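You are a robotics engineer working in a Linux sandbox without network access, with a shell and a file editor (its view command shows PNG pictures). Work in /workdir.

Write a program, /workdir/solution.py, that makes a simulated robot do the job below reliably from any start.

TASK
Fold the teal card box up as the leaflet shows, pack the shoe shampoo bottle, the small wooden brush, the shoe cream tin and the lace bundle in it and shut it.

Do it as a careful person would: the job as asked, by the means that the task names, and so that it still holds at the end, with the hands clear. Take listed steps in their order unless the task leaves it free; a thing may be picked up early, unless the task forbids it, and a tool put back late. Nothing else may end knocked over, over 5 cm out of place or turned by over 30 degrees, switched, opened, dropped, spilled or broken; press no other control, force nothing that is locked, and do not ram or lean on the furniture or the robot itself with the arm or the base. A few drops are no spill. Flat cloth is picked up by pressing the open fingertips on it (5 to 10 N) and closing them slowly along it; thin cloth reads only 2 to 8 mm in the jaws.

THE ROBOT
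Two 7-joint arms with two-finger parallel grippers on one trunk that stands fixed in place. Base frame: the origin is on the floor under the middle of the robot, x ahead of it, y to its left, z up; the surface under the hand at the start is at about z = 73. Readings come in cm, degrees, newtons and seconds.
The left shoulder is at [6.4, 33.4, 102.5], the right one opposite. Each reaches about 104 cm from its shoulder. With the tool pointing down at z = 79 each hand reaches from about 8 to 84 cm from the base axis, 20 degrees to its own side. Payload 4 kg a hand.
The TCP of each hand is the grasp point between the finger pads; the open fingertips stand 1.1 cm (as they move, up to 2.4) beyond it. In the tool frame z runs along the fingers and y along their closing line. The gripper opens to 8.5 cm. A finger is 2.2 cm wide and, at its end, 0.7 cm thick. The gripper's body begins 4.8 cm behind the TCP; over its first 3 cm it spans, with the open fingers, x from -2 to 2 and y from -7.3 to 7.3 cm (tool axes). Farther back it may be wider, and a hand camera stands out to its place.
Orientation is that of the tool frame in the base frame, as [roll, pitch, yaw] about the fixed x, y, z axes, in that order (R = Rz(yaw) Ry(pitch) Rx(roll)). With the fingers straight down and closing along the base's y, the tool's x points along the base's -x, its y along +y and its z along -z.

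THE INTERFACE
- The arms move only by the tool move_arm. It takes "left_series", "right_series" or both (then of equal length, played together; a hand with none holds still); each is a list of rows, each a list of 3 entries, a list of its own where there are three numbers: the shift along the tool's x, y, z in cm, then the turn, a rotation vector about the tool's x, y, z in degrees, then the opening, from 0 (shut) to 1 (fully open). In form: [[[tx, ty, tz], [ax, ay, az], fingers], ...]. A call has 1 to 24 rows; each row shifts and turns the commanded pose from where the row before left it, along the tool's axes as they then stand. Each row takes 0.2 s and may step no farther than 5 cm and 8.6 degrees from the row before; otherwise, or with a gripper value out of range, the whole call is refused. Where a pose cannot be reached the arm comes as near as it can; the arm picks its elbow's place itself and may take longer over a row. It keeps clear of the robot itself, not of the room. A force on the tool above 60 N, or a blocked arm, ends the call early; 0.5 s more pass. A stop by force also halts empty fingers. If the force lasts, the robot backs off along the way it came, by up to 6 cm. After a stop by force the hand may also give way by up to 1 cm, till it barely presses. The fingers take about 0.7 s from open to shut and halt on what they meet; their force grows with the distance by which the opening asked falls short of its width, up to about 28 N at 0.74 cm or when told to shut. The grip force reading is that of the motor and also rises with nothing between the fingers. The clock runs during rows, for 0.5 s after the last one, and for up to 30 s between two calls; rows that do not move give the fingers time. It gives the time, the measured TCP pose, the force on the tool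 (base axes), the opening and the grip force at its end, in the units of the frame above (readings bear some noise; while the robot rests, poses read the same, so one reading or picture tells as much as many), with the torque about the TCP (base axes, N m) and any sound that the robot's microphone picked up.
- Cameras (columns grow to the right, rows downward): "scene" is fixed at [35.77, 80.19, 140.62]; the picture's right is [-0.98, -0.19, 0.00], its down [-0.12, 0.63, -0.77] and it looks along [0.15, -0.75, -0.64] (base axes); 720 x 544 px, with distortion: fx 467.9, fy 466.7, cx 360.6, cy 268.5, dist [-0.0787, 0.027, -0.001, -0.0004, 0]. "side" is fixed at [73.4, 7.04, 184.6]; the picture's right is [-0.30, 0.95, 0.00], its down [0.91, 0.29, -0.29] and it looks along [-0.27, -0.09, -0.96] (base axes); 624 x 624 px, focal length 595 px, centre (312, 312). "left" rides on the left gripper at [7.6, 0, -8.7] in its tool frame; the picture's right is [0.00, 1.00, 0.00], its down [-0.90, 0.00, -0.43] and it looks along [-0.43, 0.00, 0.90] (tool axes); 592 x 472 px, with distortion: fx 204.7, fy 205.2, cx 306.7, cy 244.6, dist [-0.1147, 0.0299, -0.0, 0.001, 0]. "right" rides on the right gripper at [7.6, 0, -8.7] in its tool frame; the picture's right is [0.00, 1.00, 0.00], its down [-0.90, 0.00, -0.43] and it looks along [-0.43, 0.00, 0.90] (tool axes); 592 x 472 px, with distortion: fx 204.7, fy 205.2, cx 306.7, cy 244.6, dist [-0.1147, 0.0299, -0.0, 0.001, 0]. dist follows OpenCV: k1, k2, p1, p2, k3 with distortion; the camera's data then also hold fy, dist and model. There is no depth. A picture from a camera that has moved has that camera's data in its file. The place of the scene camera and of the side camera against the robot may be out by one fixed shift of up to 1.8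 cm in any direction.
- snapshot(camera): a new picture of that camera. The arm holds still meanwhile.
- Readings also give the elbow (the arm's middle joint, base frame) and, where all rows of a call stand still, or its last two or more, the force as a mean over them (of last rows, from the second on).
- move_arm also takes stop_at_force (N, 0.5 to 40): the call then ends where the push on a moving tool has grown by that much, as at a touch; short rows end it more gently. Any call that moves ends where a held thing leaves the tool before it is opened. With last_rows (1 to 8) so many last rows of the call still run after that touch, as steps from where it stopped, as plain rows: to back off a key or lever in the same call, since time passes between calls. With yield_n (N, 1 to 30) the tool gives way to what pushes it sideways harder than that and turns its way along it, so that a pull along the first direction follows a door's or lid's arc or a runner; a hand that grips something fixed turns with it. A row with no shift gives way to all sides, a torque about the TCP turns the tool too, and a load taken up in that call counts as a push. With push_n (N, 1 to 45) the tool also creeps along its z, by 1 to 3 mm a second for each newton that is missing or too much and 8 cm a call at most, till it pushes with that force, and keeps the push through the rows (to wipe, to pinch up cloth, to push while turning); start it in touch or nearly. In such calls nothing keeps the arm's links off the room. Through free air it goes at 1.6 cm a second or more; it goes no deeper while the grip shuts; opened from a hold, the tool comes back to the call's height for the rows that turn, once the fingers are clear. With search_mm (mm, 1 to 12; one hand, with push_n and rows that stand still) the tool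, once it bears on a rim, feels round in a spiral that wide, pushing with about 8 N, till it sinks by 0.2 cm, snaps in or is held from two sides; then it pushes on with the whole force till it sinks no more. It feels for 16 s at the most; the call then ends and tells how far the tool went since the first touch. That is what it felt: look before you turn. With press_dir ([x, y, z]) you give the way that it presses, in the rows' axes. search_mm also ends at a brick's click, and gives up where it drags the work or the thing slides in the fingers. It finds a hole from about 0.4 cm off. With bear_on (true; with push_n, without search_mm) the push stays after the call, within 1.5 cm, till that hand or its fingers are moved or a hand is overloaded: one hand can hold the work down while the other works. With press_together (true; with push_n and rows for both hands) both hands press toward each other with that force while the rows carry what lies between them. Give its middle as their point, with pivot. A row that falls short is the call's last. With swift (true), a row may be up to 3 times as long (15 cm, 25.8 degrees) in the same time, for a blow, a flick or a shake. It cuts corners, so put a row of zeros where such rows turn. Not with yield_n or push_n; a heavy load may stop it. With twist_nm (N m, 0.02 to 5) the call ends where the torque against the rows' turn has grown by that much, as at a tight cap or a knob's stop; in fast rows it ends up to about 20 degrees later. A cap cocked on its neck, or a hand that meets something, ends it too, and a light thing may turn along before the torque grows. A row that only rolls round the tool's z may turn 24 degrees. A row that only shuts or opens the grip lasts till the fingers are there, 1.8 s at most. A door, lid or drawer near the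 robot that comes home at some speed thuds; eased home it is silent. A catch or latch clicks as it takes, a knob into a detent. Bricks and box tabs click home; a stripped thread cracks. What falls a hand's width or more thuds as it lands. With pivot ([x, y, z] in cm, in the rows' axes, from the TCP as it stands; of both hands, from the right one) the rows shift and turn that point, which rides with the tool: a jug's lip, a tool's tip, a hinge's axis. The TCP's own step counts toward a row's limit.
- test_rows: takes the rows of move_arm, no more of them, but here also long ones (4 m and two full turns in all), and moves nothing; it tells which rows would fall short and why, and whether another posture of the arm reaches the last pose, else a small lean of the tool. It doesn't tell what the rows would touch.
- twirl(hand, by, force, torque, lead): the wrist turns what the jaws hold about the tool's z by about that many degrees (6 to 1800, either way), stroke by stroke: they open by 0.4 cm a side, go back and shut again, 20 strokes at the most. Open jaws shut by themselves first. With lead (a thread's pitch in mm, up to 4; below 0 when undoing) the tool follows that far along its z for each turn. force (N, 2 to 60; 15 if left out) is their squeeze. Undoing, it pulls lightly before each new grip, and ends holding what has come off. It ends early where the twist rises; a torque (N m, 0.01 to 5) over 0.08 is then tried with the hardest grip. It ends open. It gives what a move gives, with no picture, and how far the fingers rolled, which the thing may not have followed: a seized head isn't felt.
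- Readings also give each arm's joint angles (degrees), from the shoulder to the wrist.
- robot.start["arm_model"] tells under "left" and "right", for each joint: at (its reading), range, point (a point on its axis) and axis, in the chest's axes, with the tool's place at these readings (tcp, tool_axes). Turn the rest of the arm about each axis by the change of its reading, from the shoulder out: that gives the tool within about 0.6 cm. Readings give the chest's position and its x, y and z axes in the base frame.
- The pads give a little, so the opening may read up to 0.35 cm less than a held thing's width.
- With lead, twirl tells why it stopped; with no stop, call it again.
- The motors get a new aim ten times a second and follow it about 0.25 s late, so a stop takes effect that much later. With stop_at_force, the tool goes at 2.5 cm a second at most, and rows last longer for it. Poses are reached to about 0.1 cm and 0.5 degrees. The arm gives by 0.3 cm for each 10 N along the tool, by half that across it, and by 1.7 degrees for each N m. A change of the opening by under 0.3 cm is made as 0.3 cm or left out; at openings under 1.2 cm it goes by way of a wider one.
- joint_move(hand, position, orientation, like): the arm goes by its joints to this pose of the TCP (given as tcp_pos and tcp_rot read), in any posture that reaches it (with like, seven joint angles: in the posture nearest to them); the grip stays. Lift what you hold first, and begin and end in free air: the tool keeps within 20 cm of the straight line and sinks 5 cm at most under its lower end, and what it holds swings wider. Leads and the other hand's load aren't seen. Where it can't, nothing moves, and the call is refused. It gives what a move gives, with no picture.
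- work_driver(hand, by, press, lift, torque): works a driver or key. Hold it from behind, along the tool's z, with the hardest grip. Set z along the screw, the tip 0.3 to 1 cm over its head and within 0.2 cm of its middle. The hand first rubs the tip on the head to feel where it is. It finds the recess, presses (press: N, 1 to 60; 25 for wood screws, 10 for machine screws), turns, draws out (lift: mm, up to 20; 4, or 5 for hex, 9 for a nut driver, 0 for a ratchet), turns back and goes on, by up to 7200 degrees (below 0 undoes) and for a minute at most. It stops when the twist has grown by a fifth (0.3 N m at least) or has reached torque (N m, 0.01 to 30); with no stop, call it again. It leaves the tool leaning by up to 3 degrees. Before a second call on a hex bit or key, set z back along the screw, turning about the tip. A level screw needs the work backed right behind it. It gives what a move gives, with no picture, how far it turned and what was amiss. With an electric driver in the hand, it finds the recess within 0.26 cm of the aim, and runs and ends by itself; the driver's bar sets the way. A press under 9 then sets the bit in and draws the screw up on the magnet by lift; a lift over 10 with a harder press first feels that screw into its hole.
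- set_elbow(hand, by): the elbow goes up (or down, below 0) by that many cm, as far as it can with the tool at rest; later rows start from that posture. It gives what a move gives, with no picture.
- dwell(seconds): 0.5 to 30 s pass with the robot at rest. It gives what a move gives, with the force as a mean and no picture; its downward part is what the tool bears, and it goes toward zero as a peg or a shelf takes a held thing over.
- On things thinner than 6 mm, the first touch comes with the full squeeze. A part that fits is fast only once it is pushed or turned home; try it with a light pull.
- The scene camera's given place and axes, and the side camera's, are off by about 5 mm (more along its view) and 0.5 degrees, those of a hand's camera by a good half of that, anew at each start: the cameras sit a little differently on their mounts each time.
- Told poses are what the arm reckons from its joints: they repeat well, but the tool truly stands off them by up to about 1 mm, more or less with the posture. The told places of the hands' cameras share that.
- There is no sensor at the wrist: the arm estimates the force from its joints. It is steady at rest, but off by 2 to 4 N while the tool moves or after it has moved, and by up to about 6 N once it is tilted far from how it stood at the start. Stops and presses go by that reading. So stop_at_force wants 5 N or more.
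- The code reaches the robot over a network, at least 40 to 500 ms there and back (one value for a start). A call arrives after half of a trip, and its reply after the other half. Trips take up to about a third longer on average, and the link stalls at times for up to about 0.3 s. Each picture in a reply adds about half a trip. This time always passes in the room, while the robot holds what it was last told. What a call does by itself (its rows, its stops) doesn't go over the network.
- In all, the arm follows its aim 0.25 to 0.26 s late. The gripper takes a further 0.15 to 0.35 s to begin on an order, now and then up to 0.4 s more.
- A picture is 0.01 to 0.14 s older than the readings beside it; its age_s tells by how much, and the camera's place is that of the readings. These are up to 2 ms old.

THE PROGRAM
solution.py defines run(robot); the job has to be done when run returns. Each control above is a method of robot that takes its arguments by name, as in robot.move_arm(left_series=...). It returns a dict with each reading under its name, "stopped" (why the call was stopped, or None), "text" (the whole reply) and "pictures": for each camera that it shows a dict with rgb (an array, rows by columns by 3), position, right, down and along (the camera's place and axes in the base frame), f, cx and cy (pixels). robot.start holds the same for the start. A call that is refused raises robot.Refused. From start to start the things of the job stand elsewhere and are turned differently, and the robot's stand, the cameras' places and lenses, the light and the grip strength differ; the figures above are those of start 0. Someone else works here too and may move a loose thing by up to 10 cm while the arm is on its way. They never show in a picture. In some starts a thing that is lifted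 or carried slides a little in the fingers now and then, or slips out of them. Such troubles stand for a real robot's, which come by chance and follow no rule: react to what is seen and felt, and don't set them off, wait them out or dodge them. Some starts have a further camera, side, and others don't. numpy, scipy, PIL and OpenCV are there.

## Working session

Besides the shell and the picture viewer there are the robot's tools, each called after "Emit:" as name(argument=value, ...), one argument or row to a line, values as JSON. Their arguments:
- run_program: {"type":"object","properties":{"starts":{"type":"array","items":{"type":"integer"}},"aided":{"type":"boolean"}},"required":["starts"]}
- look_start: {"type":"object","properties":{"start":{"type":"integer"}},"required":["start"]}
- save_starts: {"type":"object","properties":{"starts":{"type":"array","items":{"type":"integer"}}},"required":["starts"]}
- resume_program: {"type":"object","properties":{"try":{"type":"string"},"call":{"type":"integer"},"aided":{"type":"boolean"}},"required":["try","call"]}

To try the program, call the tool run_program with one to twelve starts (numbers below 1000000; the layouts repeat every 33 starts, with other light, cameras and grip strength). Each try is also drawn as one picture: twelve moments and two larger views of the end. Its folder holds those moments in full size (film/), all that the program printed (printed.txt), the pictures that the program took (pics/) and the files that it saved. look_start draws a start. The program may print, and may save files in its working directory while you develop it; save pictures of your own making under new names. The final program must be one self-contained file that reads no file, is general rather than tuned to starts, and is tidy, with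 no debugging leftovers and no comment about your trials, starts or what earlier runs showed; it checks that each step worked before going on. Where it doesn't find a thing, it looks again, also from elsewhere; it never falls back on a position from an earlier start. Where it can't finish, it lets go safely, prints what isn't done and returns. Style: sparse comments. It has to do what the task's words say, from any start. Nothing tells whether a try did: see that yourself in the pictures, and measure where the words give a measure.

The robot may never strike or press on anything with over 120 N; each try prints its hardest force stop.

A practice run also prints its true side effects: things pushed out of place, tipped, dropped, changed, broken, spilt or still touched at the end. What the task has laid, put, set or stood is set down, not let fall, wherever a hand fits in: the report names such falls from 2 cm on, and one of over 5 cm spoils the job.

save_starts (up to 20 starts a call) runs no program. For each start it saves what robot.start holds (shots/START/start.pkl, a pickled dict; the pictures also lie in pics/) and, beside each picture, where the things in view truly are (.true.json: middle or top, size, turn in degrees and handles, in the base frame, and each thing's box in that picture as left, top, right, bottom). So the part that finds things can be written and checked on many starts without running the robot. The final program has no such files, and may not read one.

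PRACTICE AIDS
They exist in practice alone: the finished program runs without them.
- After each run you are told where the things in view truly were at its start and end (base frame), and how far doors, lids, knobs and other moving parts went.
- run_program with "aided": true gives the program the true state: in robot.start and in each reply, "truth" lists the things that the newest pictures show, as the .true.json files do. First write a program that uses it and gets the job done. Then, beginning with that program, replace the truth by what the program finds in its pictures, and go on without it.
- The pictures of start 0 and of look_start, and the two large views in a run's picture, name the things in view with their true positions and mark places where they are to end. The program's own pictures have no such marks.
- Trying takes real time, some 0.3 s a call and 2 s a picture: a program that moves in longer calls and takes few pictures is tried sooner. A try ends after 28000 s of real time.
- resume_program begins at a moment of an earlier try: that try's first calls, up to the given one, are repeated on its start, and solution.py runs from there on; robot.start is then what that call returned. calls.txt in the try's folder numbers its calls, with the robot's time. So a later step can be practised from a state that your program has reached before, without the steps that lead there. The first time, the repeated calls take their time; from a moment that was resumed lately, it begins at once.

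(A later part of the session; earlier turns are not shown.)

Emit:
run_program(
  starts=[272,273,275,277,278,279],
)

```text
start 272: the program ran to its end; ended at 764 s after 378 calls; force stops 0; side effects: none; picture: runs/092_start272/film.png
truly, at the start (base frame, cm): teal card box middle [63.8, 22.0, 73.1], turned 12.0 degrees; shoe shampoo bottle middle [80.7, -25.9, 74.4], turned -94.0 degrees; teal card box inside top [63.7, 22.1, 73.3], turned 12.0 degrees; small wooden brush middle [74.1, -25.4, 74.5], turned -99.0 degrees; shoe cream tin middle [67.2, -24.7, 74.4], turned -96.0 degrees; lace bundle middle [60.3, -24.0, 74.3], turned -92.0 degrees; teal card box left side middle [51.0, 19.2, 73.1], turned to 0.0 degrees (shut 90.0, open 0.0); teal card box left back ear middle [48.5, 30.7, 73.1], turned to 0.0 degrees (shut 90.0, open 0.0); teal card box left front ear middle [53.5, 7.7, 73.1], turned to -0.0 degrees (shut 90.0, open 0.0); teal card box back wall middle [61.2, 33.8, 73.1], turned to -0.0 degrees (shut 90.0, open 0.0); teal card box front wall middle [66.3, 10.2, 73.1], turned to -0.0 degrees (shut 90.0, open 0.0); teal card box wall top middle [67.0, 7.0, 73.1], turned to -0.0 degrees (shut 90.0, open 0.0); teal card box left lid wing middle [47.0, 42.9, 73.1], turned to 0.0 degrees (shut 90.0, open 0.0); cream goods tray middle [70.8, -25.0, 73.6], turned -96.0 degrees; teal card box inner wall middle [67.7, 3.9, 73.1], turned to 0.0 degrees (shut 90.0, open 0.0); teal card box lid middle [58.8, 45.1, 73.1], turned to 0.0 degrees (shut 90.0, open 0.0)
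truly, at the end (base frame, cm): teal card box middle [54.4, 2.7, 73.1], turned 1.0 degrees; shoe shampoo bottle middle [48.8, 1.1, 74.3], turned -89.0 degrees; teal card box inside top [54.4, 2.9, 73.3], turned 1.0 degrees; small wooden brush middle [60.1, 1.2, 74.4], turned -89.0 degrees; shoe cream tin middle [54.2, 8.0, 74.3], turned -13.0 degrees; lace bundle middle [54.5, 0.0, 74.2], turned -90.0 degrees; teal card box wall top middle [54.6, -6.2, 79.0], turned to 79.3 degrees (shut 90.0, open 0.0); teal card box left front ear middle [47.4, -6.3, 76.1], turned to 89.6 degrees (shut 90.0, open 0.0); teal card box front wall middle [54.6, -6.5, 76.1], turned to 89.6 degrees (shut 90.0, open 0.0); teal card box inner wall middle [54.6, -5.8, 76.2], turned to 99.9 degrees (shut 90.0, open 0.0); teal card box lid flap middle [54.6, -5.3, 76.0], turned to 86.3 degrees (shut 90.0, open 0.0); teal card box right front ear middle [61.8, -6.0, 76.1], turned to 89.6 degrees (shut 90.0, open 0.0); teal card box lid middle [54.4, 3.4, 78.7], turned to 93.6 degrees (shut 90.0, open 0.0); teal card box left lid wing middle [44.9, 2.9, 76.4], turned to 94.2 degrees (shut 90.0, open 0.0); teal card box left side middle [44.2, 2.5, 76.1], turned to 89.5 degrees (shut 90.0, open 0.0); cream goods tray middle [70.7, -25.0, 73.6], turned -96.0 degrees
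truly, parts that move: teal card box left side turns from 90 (shut) to 0 (open) degrees: 0 at the start, -2.2 to 150.6 on the way, 89.5 at the end; teal card box left back ear turns from 90 (shut) to 0 (open) degrees: 0 at the start, -43.7 to 149.8 on the way, 89.8 at the end; teal card box left front ear turns from 90 (shut) to 0 (open) degrees: -0 at the start, -43.8 to 149.7 on the way, 89.6 at the end; teal card box back wall turns from 90 (shut) to 0 (open) degrees: -0 at the start, -2.2 to 90.4 on the way, 87.4 at the end; teal card box front wall turns from 90 (shut) to 0 (open) degrees: -0 at the start, -0.6 to 90.4 on the way, 89.6 at the end; teal card box wall top turns from 90 (shut) to 0 (open) degrees: -0 at the start, -0.7 to 81.3 on the way, 79.3 at the end; teal card box left lid wing turns from 90 (shut) to 0 (open) degrees: 0 at the start, -2.3 to 160 on the way, 94.2 at the end; teal card box inner wall turns from 90 (shut) to 0 (open) degrees: 0 at the start, 0 to 131.1 on the way, 99.9 at the end

start 273: the program ran to its end; ended at 817 s after 458 calls; force stops 0; side effects: none; picture: runs/092_start273/film.png
truly, at the start (base frame, cm): teal card box middle [60.5, 29.4, 73.1], turned 32.0 degrees; shoe shampoo bottle middle [69.5, -38.1, 74.4], turned -152.0 degrees; teal card box inside top [60.4, 29.6, 73.3], turned 32.0 degrees; small wooden brush middle [66.5, -32.2, 74.5], turned -157.0 degrees; shoe cream tin middle [63.5, -25.9, 74.4], turned -154.0 degrees; lace bundle middle [60.5, -19.7, 74.3], turned -150.0 degrees; teal card box left front ear middle [55.6, 12.6, 73.1], turned to -0.0 degrees (shut 90.0, open 0.0); teal card box left side middle [49.4, 22.5, 73.1], turned to 0.0 degrees (shut 90.0,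 open 0.0); teal card box front wall middle [66.8, 19.2, 73.1], turned to -0.0 degrees (shut 90.0, open 0.0); teal card box wall top middle [68.5, 16.4, 73.1], turned to 0.0 degrees (shut 90.0, open 0.0); teal card box inner wall middle [70.2, 13.7, 73.1], turned to 0.0 degrees (shut 90.0, open 0.0); teal card box left back ear middle [43.2, 32.6, 73.1], turned to 0.0 degrees (shut 90.0, open 0.0); teal card box back wall middle [54.1, 39.7, 73.1], turned to -0.0 degrees (shut 90.0, open 0.0); cream goods tray middle [65.1, -29.2, 73.6], turned -154.0 degrees; teal card box right front ear middle [77.8, 26.3, 73.1], turned to -0.0 degrees (shut 90.0, open 0.0); teal card box right side middle [71.6, 36.3, 73.1], turned to -0.0 degrees (shut 90.0, open 0.0)
truly, at the end (base frame, cm): teal card box middle [50.8, 3.0, 73.1], turned 1.0 degrees; shoe shampoo bottle middle [45.4, 1.6, 74.3], turned -90.0 degrees; small wooden brush middle [56.4, 1.8, 74.4], turned -89.0 degrees; shoe cream tin middle [50.8, 8.3, 74.3], turned -71.0 degrees; lace bundle middle [51.1, 0.5, 74.2], turned -90.0 degrees; teal card box wall top middle [50.9, -5.8, 79.0], turned to 80.6 degrees (shut 90.0, open 0.0); teal card box left front ear middle [43.7, -5.9, 76.1], turned to 89.6 degrees (shut 90.0, open 0.0); teal card box front wall middle [50.9, -6.2, 76.1], turned to 89.6 degrees (shut 90.0, open 0.0); teal card box inner wall middle [50.9, -5.4, 76.2], turned to 98.6 degrees (shut 90.0, open 0.0); teal card box lid flap middle [50.9, -5.0, 76.3], turned to 87.1 degrees (shut 90.0, open 0.0); teal card box right front ear middle [58.2, -5.7, 76.1], turned to 89.6 degrees (shut 90.0, open 0.0); teal card box lid middle [50.8, 3.7, 78.8], turned to 92.8 degrees (shut 90.0, open 0.0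); teal card box left lid wing middle [41.3, 3.3, 76.6], turned to 94.0 degrees (shut 90.0, open 0.0); teal card box left side middle [40.7, 2.9, 76.1], turned to 89.4 degrees (shut 90.0, open 0.0); cream goods tray middle [65.4, -29.8, 73.6], turned -155.0 degrees; teal card box right lid wing middle [60.4, 3.5, 76.6], turned to 93.8 degrees (shut 90.0, open 0.0)
truly, parts that move: teal card box left front ear turns from 90 (shut) to 0 (open) degrees: -0 at the start, -52.4 to 149.6 on the way, 89.6 at the end; teal card box left side turns from 90 (shut) to 0 (open) degrees: 0 at the start, 0 to 152.9 on the way, 89.4 at the end; teal card box front wall turns from 90 (shut) to 0 (open) degrees: -0 at the start, -0.4 to 90.4 on the way, 89.6 at the end; teal card box wall top turns from 90 (shut) to 0 (open) degrees: 0 at the start, -0.5 to 82.4 on the way, 80.6 at the end; teal card box inner wall turns from 90 (shut) to 0 (open) degrees: 0 at the start, 0 to 127.4 on the way, 98.6 at the end; teal card box left back ear turns from 90 (shut) to 0 (open) degrees: 0 at the start, -52.4 to 149.8 on the way, 89.7 at the end; teal card box back wall turns from 90 (shut) to 0 (open) degrees: -0 at the start, -2.1 to 90.4 on the way, 87.4 at the end; teal card box right front ear turns from 90 (shut) to 0 (open) degrees: -0 at the start, -33 to 149.3 on the way, 89.6 at the end
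lock the front wall: the tabs did not both click home

start 275: the program ran to its end; ended at 795 s after 389 calls; force stops 0; side effects: none; picture: runs/092_start275/film.png
truly, at the start (base frame, cm): teal card box middle [58.1, 26.3, 73.1], turned 160.0 degrees; shoe shampoo bottle middle [62.7, -22.8, 74.4], turned -35.0 degrees; teal card box inside top [58.1, 26.1, 73.3], turned 160.0 degrees; small wooden brush middle [58.8, -28.2, 74.5], turned -40.0 degrees; shoe cream tin middle [54.6, -33.8, 74.4], turned -37.0 degrees; lace bundle middle [50.5, -39.3, 74.3], turned -33.0 degrees; teal card box back wall middle [53.9, 15.0, 73.1], turned to -0.0 degrees (shut 90.0, open 0.0); teal card box right back ear middle [41.8, 19.8, 73.1], turned to 0.0 degrees (shut 90.0, open 0.0); teal card box right side middle [45.9, 30.8, 73.1], turned to 0.0 degrees (shut 90.0, open 0.0); teal card box lid middle [49.9, 4.1, 73.1], turned to 0.0 degrees (shut 90.0, open 0.0); teal card box right lid wing middle [38.6, 8.0, 73.1], turned to 0.0 degrees (shut 90.0, open 0.0); teal card box left back ear middle [66.3, 10.7, 73.1], turned to 0.0 degrees (shut 90.0, open 0.0); teal card box left side middle [70.4, 21.8, 73.1], turned to 0.0 degrees (shut 90.0, open 0.0); cream goods tray middle [56.8, -30.9, 73.6], turned -37.0 degrees; teal card box front wall middle [62.3, 37.6, 73.1], turned to -0.0 degrees (shut 90.0, open 0.0); teal card box right front ear middle [50.0, 41.9, 73.1], turned to -0.0 degrees (shut 90.0, open 0.0)
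truly, at the end (base frame, cm): teal card box middle [53.8, 2.5, 73.1], turned 0.0 degrees; shoe shampoo bottle middle [48.3, 3.1, 74.3], turned 90.0 degrees; teal card box inside top [53.8, 2.7, 73.3], turned 0.0 degrees; small wooden brush middle [59.6, 1.0, 74.4], turned 90.0 degrees; shoe cream tin middle [53.8, 8.0, 74.3], turned 52.0 degrees; lace bundle middle [54.1, -0.4, 74.2], turned 90.0 degrees; teal card box wall top middle [53.8, -6.3, 79.0], turned to 80.0 degrees (shut 90.0, open 0.0); teal card box left front ear middle [46.6, -6.4, 76.1], turned to 89.6 degrees (shut 90.0, open 0.0); teal card box front wall middle [53.8, -6.7, 76.1], turned to 89.6 degrees (shut 90.0, open 0.0); teal card box inner wall middle [53.8, -6.0, 76.2], turned to 99.2 degrees (shut 90.0, open 0.0); teal card box lid flap middle [53.8, -5.5, 76.2], turned to 86.8 degrees (shut 90.0, open 0.0); cream goods tray middle [56.8, -30.9, 73.6], turned -37.0 degrees; teal card box left lid wing middle [44.3, 2.9, 76.5], turned to 94.1 degrees (shut 90.0, open 0.0); teal card box lid middle [53.8, 3.2, 78.8], turned to 93.0 degrees (shut 90.0, open 0.0); teal card box left side middle [43.6, 2.5, 76.1], turned to 89.4 degrees (shut 90.0, open 0.0); teal card box right front ear middle [61.1, -6.3, 76.1], turned to 89.6 degrees (shut 90.0, open 0.0)
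truly, parts that move: teal card box back wall turns from 90 (shut) to 0 (open) degrees: -0 at the start, -3 to 90.4 on the way, 87.9 at the end; teal card box right back ear turns from 90 (shut) to 0 (open) degrees: 0 at the start, -44.1 to 150.2 on the way, 89.4 at the end; teal card box right side turns from 90 (shut) to 0 (open) degrees: 0 at the start, 0 to 150.8 on the way, 89.4 at the end; teal card box lid turns from 90 (shut) to 0 (open) degrees: 0 at the start, -0.9 to 93 on the way, 93 at the end; teal card box right lid wing turns from 90 (shut) to 0 (open) degrees: 0 at the start, 0 to 160.2 on the way, 94.2 at the end; teal card box left back ear turns from 90 (shut) to 0 (open) degrees: 0 at the start, -41.8 to 149.6 on the way, 89.7 at the end; teal card box left side turns from 90 (shut) to 0 (open) degrees: 0 at the start, 0 to 150 on the way, 89.4 at the end; teal card box front wall turns from 90 (shut) to 0 (open) degrees: -0 at the start, -0 to 90.4 on the way, 89.6 at the end

start 277: the program ran to its end; ended at 923 s after 409 calls; force stops 0; side effects: none; picture: runs/092_start277/film.png
truly, at the start (base frame, cm): teal card box middle [50.3, 30.7, 73.1], turned -162.0 degrees; shoe shampoo bottle middle [62.6, -21.6, 74.4], turned -98.0 degrees; teal card box inside top [50.3, 30.5, 73.3], turned -162.0 degrees; small wooden brush middle [56.1, -20.6, 74.5], turned -103.0 degrees; shoe cream tin middle [49.2, -19.3, 74.4], turned -100.0 degrees; lace bundle middle [42.4, -18.0, 74.3], turned -96.0 degrees; teal card box left side middle [62.7, 34.8, 73.1], turned to 0.0 degrees (shut 90.0, open 0.0); teal card box back wall middle [54.1, 19.2, 73.1], turned to -0.0 degrees (shut 90.0, open 0.0); teal card box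 front wall middle [46.5, 42.2, 73.1], turned to -0.0 degrees (shut 90.0, open 0.0); teal card box left back ear middle [66.4, 23.6, 73.1], turned to 0.0 degrees (shut 90.0, open 0.0); teal card box left front ear middle [59.0, 45.9, 73.1], turned to -0.0 degrees (shut 90.0, open 0.0); teal card box wall top middle [45.5, 45.2, 73.1], turned to -0.0 degrees (shut 90.0, open 0.0); teal card box right side middle [37.9, 26.6, 73.1], turned to 0.0 degrees (shut 90.0, open 0.0); teal card box inner wall middle [44.5, 48.3, 73.1], turned to 0.0 degrees (shut 90.0, open 0.0); teal card box right back ear middle [41.6, 15.4, 73.1], turned to 0.0 degrees (shut 90.0, open 0.0); teal card box right front ear middle [34.2, 37.8, 73.1], turned to -0.0 degrees (shut 90.0, open 0.0)
truly, at the end (base frame, cm): teal card box middle [53.2, 3.2, 73.1], turned 1.0 degrees; shoe shampoo bottle middle [47.9, 1.6, 74.3], turned -90.0 degrees; teal card box inside top [53.2, 3.3, 73.3], turned 1.0 degrees; small wooden brush middle [59.1, 1.8, 74.4], turned -89.0 degrees; shoe cream tin middle [53.2, 8.3, 74.3], turned -27.0 degrees; lace bundle middle [53.5, 0.5, 74.2], turned -90.0 degrees; teal card box wall top middle [53.4, -5.7, 79.0], turned to 81.2 degrees (shut 90.0, open 0.0); teal card box left front ear middle [46.1, -5.8, 76.1], turned to 89.6 degrees (shut 90.0, open 0.0); cream goods tray middle [53.5, -20.0, 73.6], turned -100.0 degrees; teal card box front wall middle [53.4, -6.0, 76.1], turned to 89.6 degrees (shut 90.0, open 0.0); teal card box inner wall middle [53.3, -5.3, 76.2], turned to 98.0 degrees (shut 90.0, open 0.0); teal card box lid flap middle [53.3, -4.8, 76.1], turned to 86.4 degrees (shut 90.0, open 0.0); teal card box left lid wing middle [43.7, 3.4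, 76.5], turned to 94.2 degrees (shut 90.0, open 0.0); teal card box left side middle [43.0, 3.0, 76.1], turned to 89.5 degrees (shut 90.0, open 0.0); teal card box right front ear middle [60.6, -5.5, 76.1], turned to 89.6 degrees (shut 90.0, open 0.0); teal card box lid middle [53.2, 3.9, 78.7], turned to 93.4 degrees (shut 90.0, open 0.0)
truly, parts that move: teal card box left side turns from 90 (shut) to 0 (open) degrees: 0 at the start, 0 to 148.3 on the way, 89.5 at the end; teal card box back wall turns from 90 (shut) to 0 (open) degrees: -0 at the start, -2.9 to 90.4 on the way, 87.3 at the end; teal card box front wall turns from 90 (shut) to 0 (open) degrees: -0 at the start, -0 to 90.4 on the way, 89.6 at the end; teal card box left back ear turns from 90 (shut) to 0 (open) degrees: 0 at the start, -34.9 to 149.9 on the way, 89.7 at the end; teal card box left front ear turns from 90 (shut) to 0 (open) degrees: -0 at the start, -34.9 to 150.1 on the way, 89.6 at the end; teal card box wall top turns from 90 (shut) to 0 (open) degrees: -0 at the start, -0.1 to 83.3 on the way, 81.2 at the end; teal card box right side turns from 90 (shut) to 0 (open) degrees: 0 at the start, 0 to 151 on the way, 89.5 at the end; teal card box inner wall turns from 90 (shut) to 0 (open) degrees: 0 at the start, 0 to 129.1 on the way, 98 at the end
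lock the front wall: stopped in row 2 (right hand): the arm was blocked; the commanded pose is now the measured one

start 278: the program ran to its end; ended at 854 s after 397 calls; force stops 0; side effects: none; picture: runs/092_start278/film.png
truly, at the start (base frame, cm): teal card box middle [61.2, 29.7, 73.1], turned -4.0 degrees; shoe shampoo bottle middle [62.6, -34.0, 74.4], turned 180.0 degrees; teal card box inside top [61.2, 29.8, 73.3], turned -4.0 degrees; small wooden brush middle [62.7, -27.4, 74.5], turned 175.0 degrees; shoe cream tin middle [63.0, -20.4, 74.4], turned 178.0 degrees; lace bundle middle [63.3, -13.5, 74.3], turned -178.0 degrees; teal card box left front ear middle [47.4, 18.8, 73.1], turned to -0.0 degrees (shut 90.0, open 0.0); teal card box left side middle [48.2, 30.5, 73.1], turned to 0.0 degrees (shut 90.0, open 0.0); teal card box front wall middle [60.4, 17.6, 73.1], turned to -0.0 degrees (shut 90.0, open 0.0); teal card box wall top middle [60.2, 14.4, 73.1], turned to -0.0 degrees (shut 90.0, open 0.0); teal card box inner wall middle [60.0, 11.2, 73.1], turned to 0.0 degrees (shut 90.0, open 0.0); cream goods tray middle [62.8, -24.0, 73.6], turned 178.0 degrees; teal card box left back ear middle [48.9, 42.2, 73.1], turned to 0.0 degrees (shut 90.0, open 0.0); teal card box back wall middle [62.0, 41.7, 73.1], turned to -0.0 degrees (shut 90.0, open 0.0); teal card box right front ear middle [73.5, 17.1, 73.1], turned to -0.0 degrees (shut 90.0, open 0.0); teal card box right side middle [74.2, 28.8, 73.1], turned to 0.0 degrees (shut 90.0, open 0.0)
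truly, at the end (base frame, cm): teal card box middle [54.7, 3.3, 73.1], turned 0.0 degrees; shoe shampoo bottle middle [49.4, 2.0, 74.3], turned -90.0 degrees; teal card box inside top [54.7, 3.5, 73.3], turned 0.0 degrees; small wooden brush middle [60.5, 1.9, 74.4], turned -89.0 degrees; shoe cream tin middle [54.8, 8.6, 74.3], turned -105.0 degrees; lace bundle middle [55.1, 0.7, 74.2], turned -90.0 degrees; teal card box wall top middle [54.8, -5.5, 79.0], turned to 81.4 degrees (shut 90.0, open 0.0); teal card box left front ear middle [47.5, -5.6, 76.1], turned to 89.6 degrees (shut 90.0, open 0.0); teal card box front wall middle [54.8, -5.9, 76.1], turned to 89.6 degrees (shut 90.0, open 0.0); teal card box inner wall middle [54.8, -5.2, 76.2], turned to 97.8 degrees (shut 90.0, open 0.0); teal card box lid flap middle [54.8, -4.7, 76.3], turned to 87.2 degrees (shut 90.0, open 0.0); teal card box right front ear middle [62.0, -5.5, 76.1], turned to 89.6 degrees (shut 90.0, open 0.0); cream goods tray middle [62.9, -24.0, 73.6], turned 178.0 degrees; teal card box lid middle [54.7, 4.0, 78.9], turned to 92.7 degrees (shut 90.0, open 0.0); teal card box left lid wing middle [45.2, 3.7, 76.6], turned to 94.2 degrees (shut 90.0, open 0.0); teal card box left side middle [44.5, 3.3, 76.1], turned to 89.4 degrees (shut 90.0, open 0.0)
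truly, parts that move: teal card box left front ear turns from 90 (shut) to 0 (open) degrees: -0 at the start, -44 to 150.5 on the way, 89.6 at the end; teal card box left side turns from 90 (shut) to 0 (open) degrees: 0 at the start, -3 to 150.7 on the way, 89.4 at the end; teal card box front wall turns from 90 (shut) to 0 (open) degrees: -0 at the start, -1.4 to 90.5 on the way, 89.6 at the end; teal card box wall top turns from 90 (shut) to 0 (open) degrees: -0 at the start, -0.5 to 83.6 on the way, 81.4 at the end; teal card box inner wall turns from 90 (shut) to 0 (open) degrees: 0 at the start, 0 to 129.8 on the way, 97.8 at the end; teal card box left back ear turns from 90 (shut) to 0 (open) degrees: 0 at the start, -44 to 150.6 on the way, 89.7 at the end; teal card box back wall turns from 90 (shut) to 0 (open) degrees: -0 at the start, -1.6 to 90.4 on the way, 87.5 at the end; teal card box right front ear turns from 90 (shut) to 0 (open) degrees: -0 at the start, -46.3 to 149.2 on the way, 89.6 at the end
pack the lace bundle: stopped in row 5 (right hand): the held thing left the tool; the commanded pose is now the measured one

start 279: the program ran to its end; ended at 949 s after 419 calls; force stops 0; side effects: none; picture: runs/092_start279/film.png
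truly, at the start (base frame, cm): teal card box middle [43.3, 23.4, 73.1], turned 178.0 degrees; shoe shampoo bottle middle [57.2, -34.4, 74.4], turned -123.0 degrees; teal card box inside top [43.3, 23.2, 73.3], turned 178.0 degrees; small wooden brush middle [51.7, -30.7, 74.5], turned -128.0 degrees; shoe cream tin middle [45.9, -26.8, 74.4], turned -125.0 degrees; lace bundle middle [40.2, -22.9, 74.3], turned -121.0 degrees; teal card box left back ear middle [55.9, 11.1, 73.1], turned to 0.0 degrees (shut 90.0, open 0.0); teal card box back wall middle [42.8, 11.3, 73.1], turned to -0.0 degrees (shut 90.0, open 0.0); teal card box left side middle [56.4, 22.9, 73.1], turned to 0.0 degrees (shut 90.0, open 0.0); cream goods tray middle [48.9, -28.8, 73.6], turned -125.0 degrees; teal card box left lid wing middle [54.3, -1.1, 73.1], turned to 0.0 degrees (shut 90.0, open 0.0); teal card box lid middle [42.4, -0.2, 73.1], turned to 0.0 degrees (shut 90.0, open 0.0); teal card box lid flap middle [41.9, -11.3, 73.1], turned to 0.0 degrees (shut 90.0, open 0.0); teal card box left front ear middle [56.8, 34.6, 73.1], turned to -0.0 degrees (shut 90.0, open 0.0); box folding leaflet middle [82.4, 12.3, 86.3], turned -86.0 degrees; teal card box right back ear middle [29.8, 12.2, 73.1], turned to 0.0 degrees (shut 90.0, open 0.0)
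truly, at the end (base frame, cm): teal card box middle [48.8, 3.0, 73.1], turned 1.0 degrees; shoe shampoo bottle middle [43.3, 1.3, 74.3], turned -89.0 degrees; teal card box inside top [48.8, 3.2, 73.3], turned 1.0 degrees; small wooden brush middle [54.7, 1.3, 74.4], turned -89.0 degrees; shoe cream tin middle [48.7, 8.1, 74.3], turned -43.0 degrees; lace bundle middle [49.1, 0.2, 74.2], turned -89.0 degrees; teal card box wall top middle [49.0, -5.9, 79.0], turned to 80.5 degrees (shut 90.0, open 0.0); teal card box left front ear middle [41.8, -6.0, 76.1], turned to 89.6 degrees (shut 90.0, open 0.0); teal card box front wall middle [49.0, -6.2, 76.1], turned to 89.6 degrees (shut 90.0, open 0.0); teal card box inner wall middle [49.0, -5.5, 76.2], turned to 98.7 degrees (shut 90.0, open 0.0); teal card box lid flap middle [49.0, -5.0, 76.2], turned to 86.8 degrees (shut 90.0, open 0.0); cream goods tray middle [48.9, -28.8, 73.6], turned -124.0 degrees; teal card box left lid wing middle [39.3, 3.2, 76.5], turned to 94.7 degrees (shut 90.0, open 0.0); teal card box left side middle [38.7, 2.8, 76.1], turned to 89.4 degrees (shut 90.0, open 0.0); teal card box lid middle [48.8, 3.7, 78.8], turned to 93.1 degrees (shut 90.0, open 0.0); teal card box right front ear middle [56.2, -5.7, 76.1], turned to 89.6 degrees (shut 90.0, open 0.0)
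truly, parts that move: teal card box left back ear turns from 90 (shut) to 0 (open) degrees: 0 at the start, -50.1 to 149.5 on the way, 89.7 at the end; teal card box back wall turns from 90 (shut) to 0 (open) degrees: -0 at the start, -3 to 90.4 on the way, 87.4 at the end; teal card box left side turns from 90 (shut) to 0 (open) degrees: 0 at the start, 0 to 152.2 on the way, 89.4 at the end; teal card box left lid wing turns from 90 (shut) to 0 (open) degrees: 0 at the start, 0 to 160.6 on the way, 94.7 at the end; teal card box lid turns from 90 (shut) to 0 (open) degrees: 0 at the start, -1 to 93.1 on the way, 93.1 at the end; teal card box lid flap turns from 90 (shut) to 0 (open) degrees: 0 at the start, 0 to 103.7 on the way, 86.8 at the end; teal card box left front ear turns from 90 (shut) to 0 (open) degrees: -0 at the start, -50.1 to 149.8 on the way, 89.6 at the end; teal card box right back ear turns from 90 (shut) to 0 (open) degrees: 0 at the start, -49.1 to 150.4 on the way, 89.4 at the end
fold a lid wing up: the card slipped off the finger
```

```bash
cd /workdir; cat > /tmp/t.py <<'E'
import glob, cv2, numpy as np
rows=[]
for d in sorted(glob.glob('runs/09[12]_start*')):
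    p=sorted(glob.glob(d+'/pics/*_right.png'))
    a=[cv2.resize(cv2.imread(f)[:330,60:540],(320,220)) for f in (p[-2],p[-1])]
    for im in a: cv2.putText(im,d[-3:],(4,18),0,0.6,(0,255,255),2)
    rows.append(np.hstack(a))
cv2.imwrite('/tmp/ends.png',np.vstack([np.hstack(rows[i:i+2]) for i in range(0,12,2)]))
E
python3 /tmp/t.py; for d in runs/092_*; do echo "== $d"; cat $d/printed.txt; done
```

```text
== runs/092_start272
== runs/092_start273
lock the front wall: the tabs did not both click home
== runs/092_start275
== runs/092_start277
lock the front wall: stopped in row 2 (right hand): the arm was blocked; the commanded pose is now the measured one
== runs/092_start278
pack the lace bundle: stopped in row 5 (right hand): the held thing left the tool; the commanded pose is now the measured one
== runs/092_start279
fold a lid wing up: the card slipped off the finger
```

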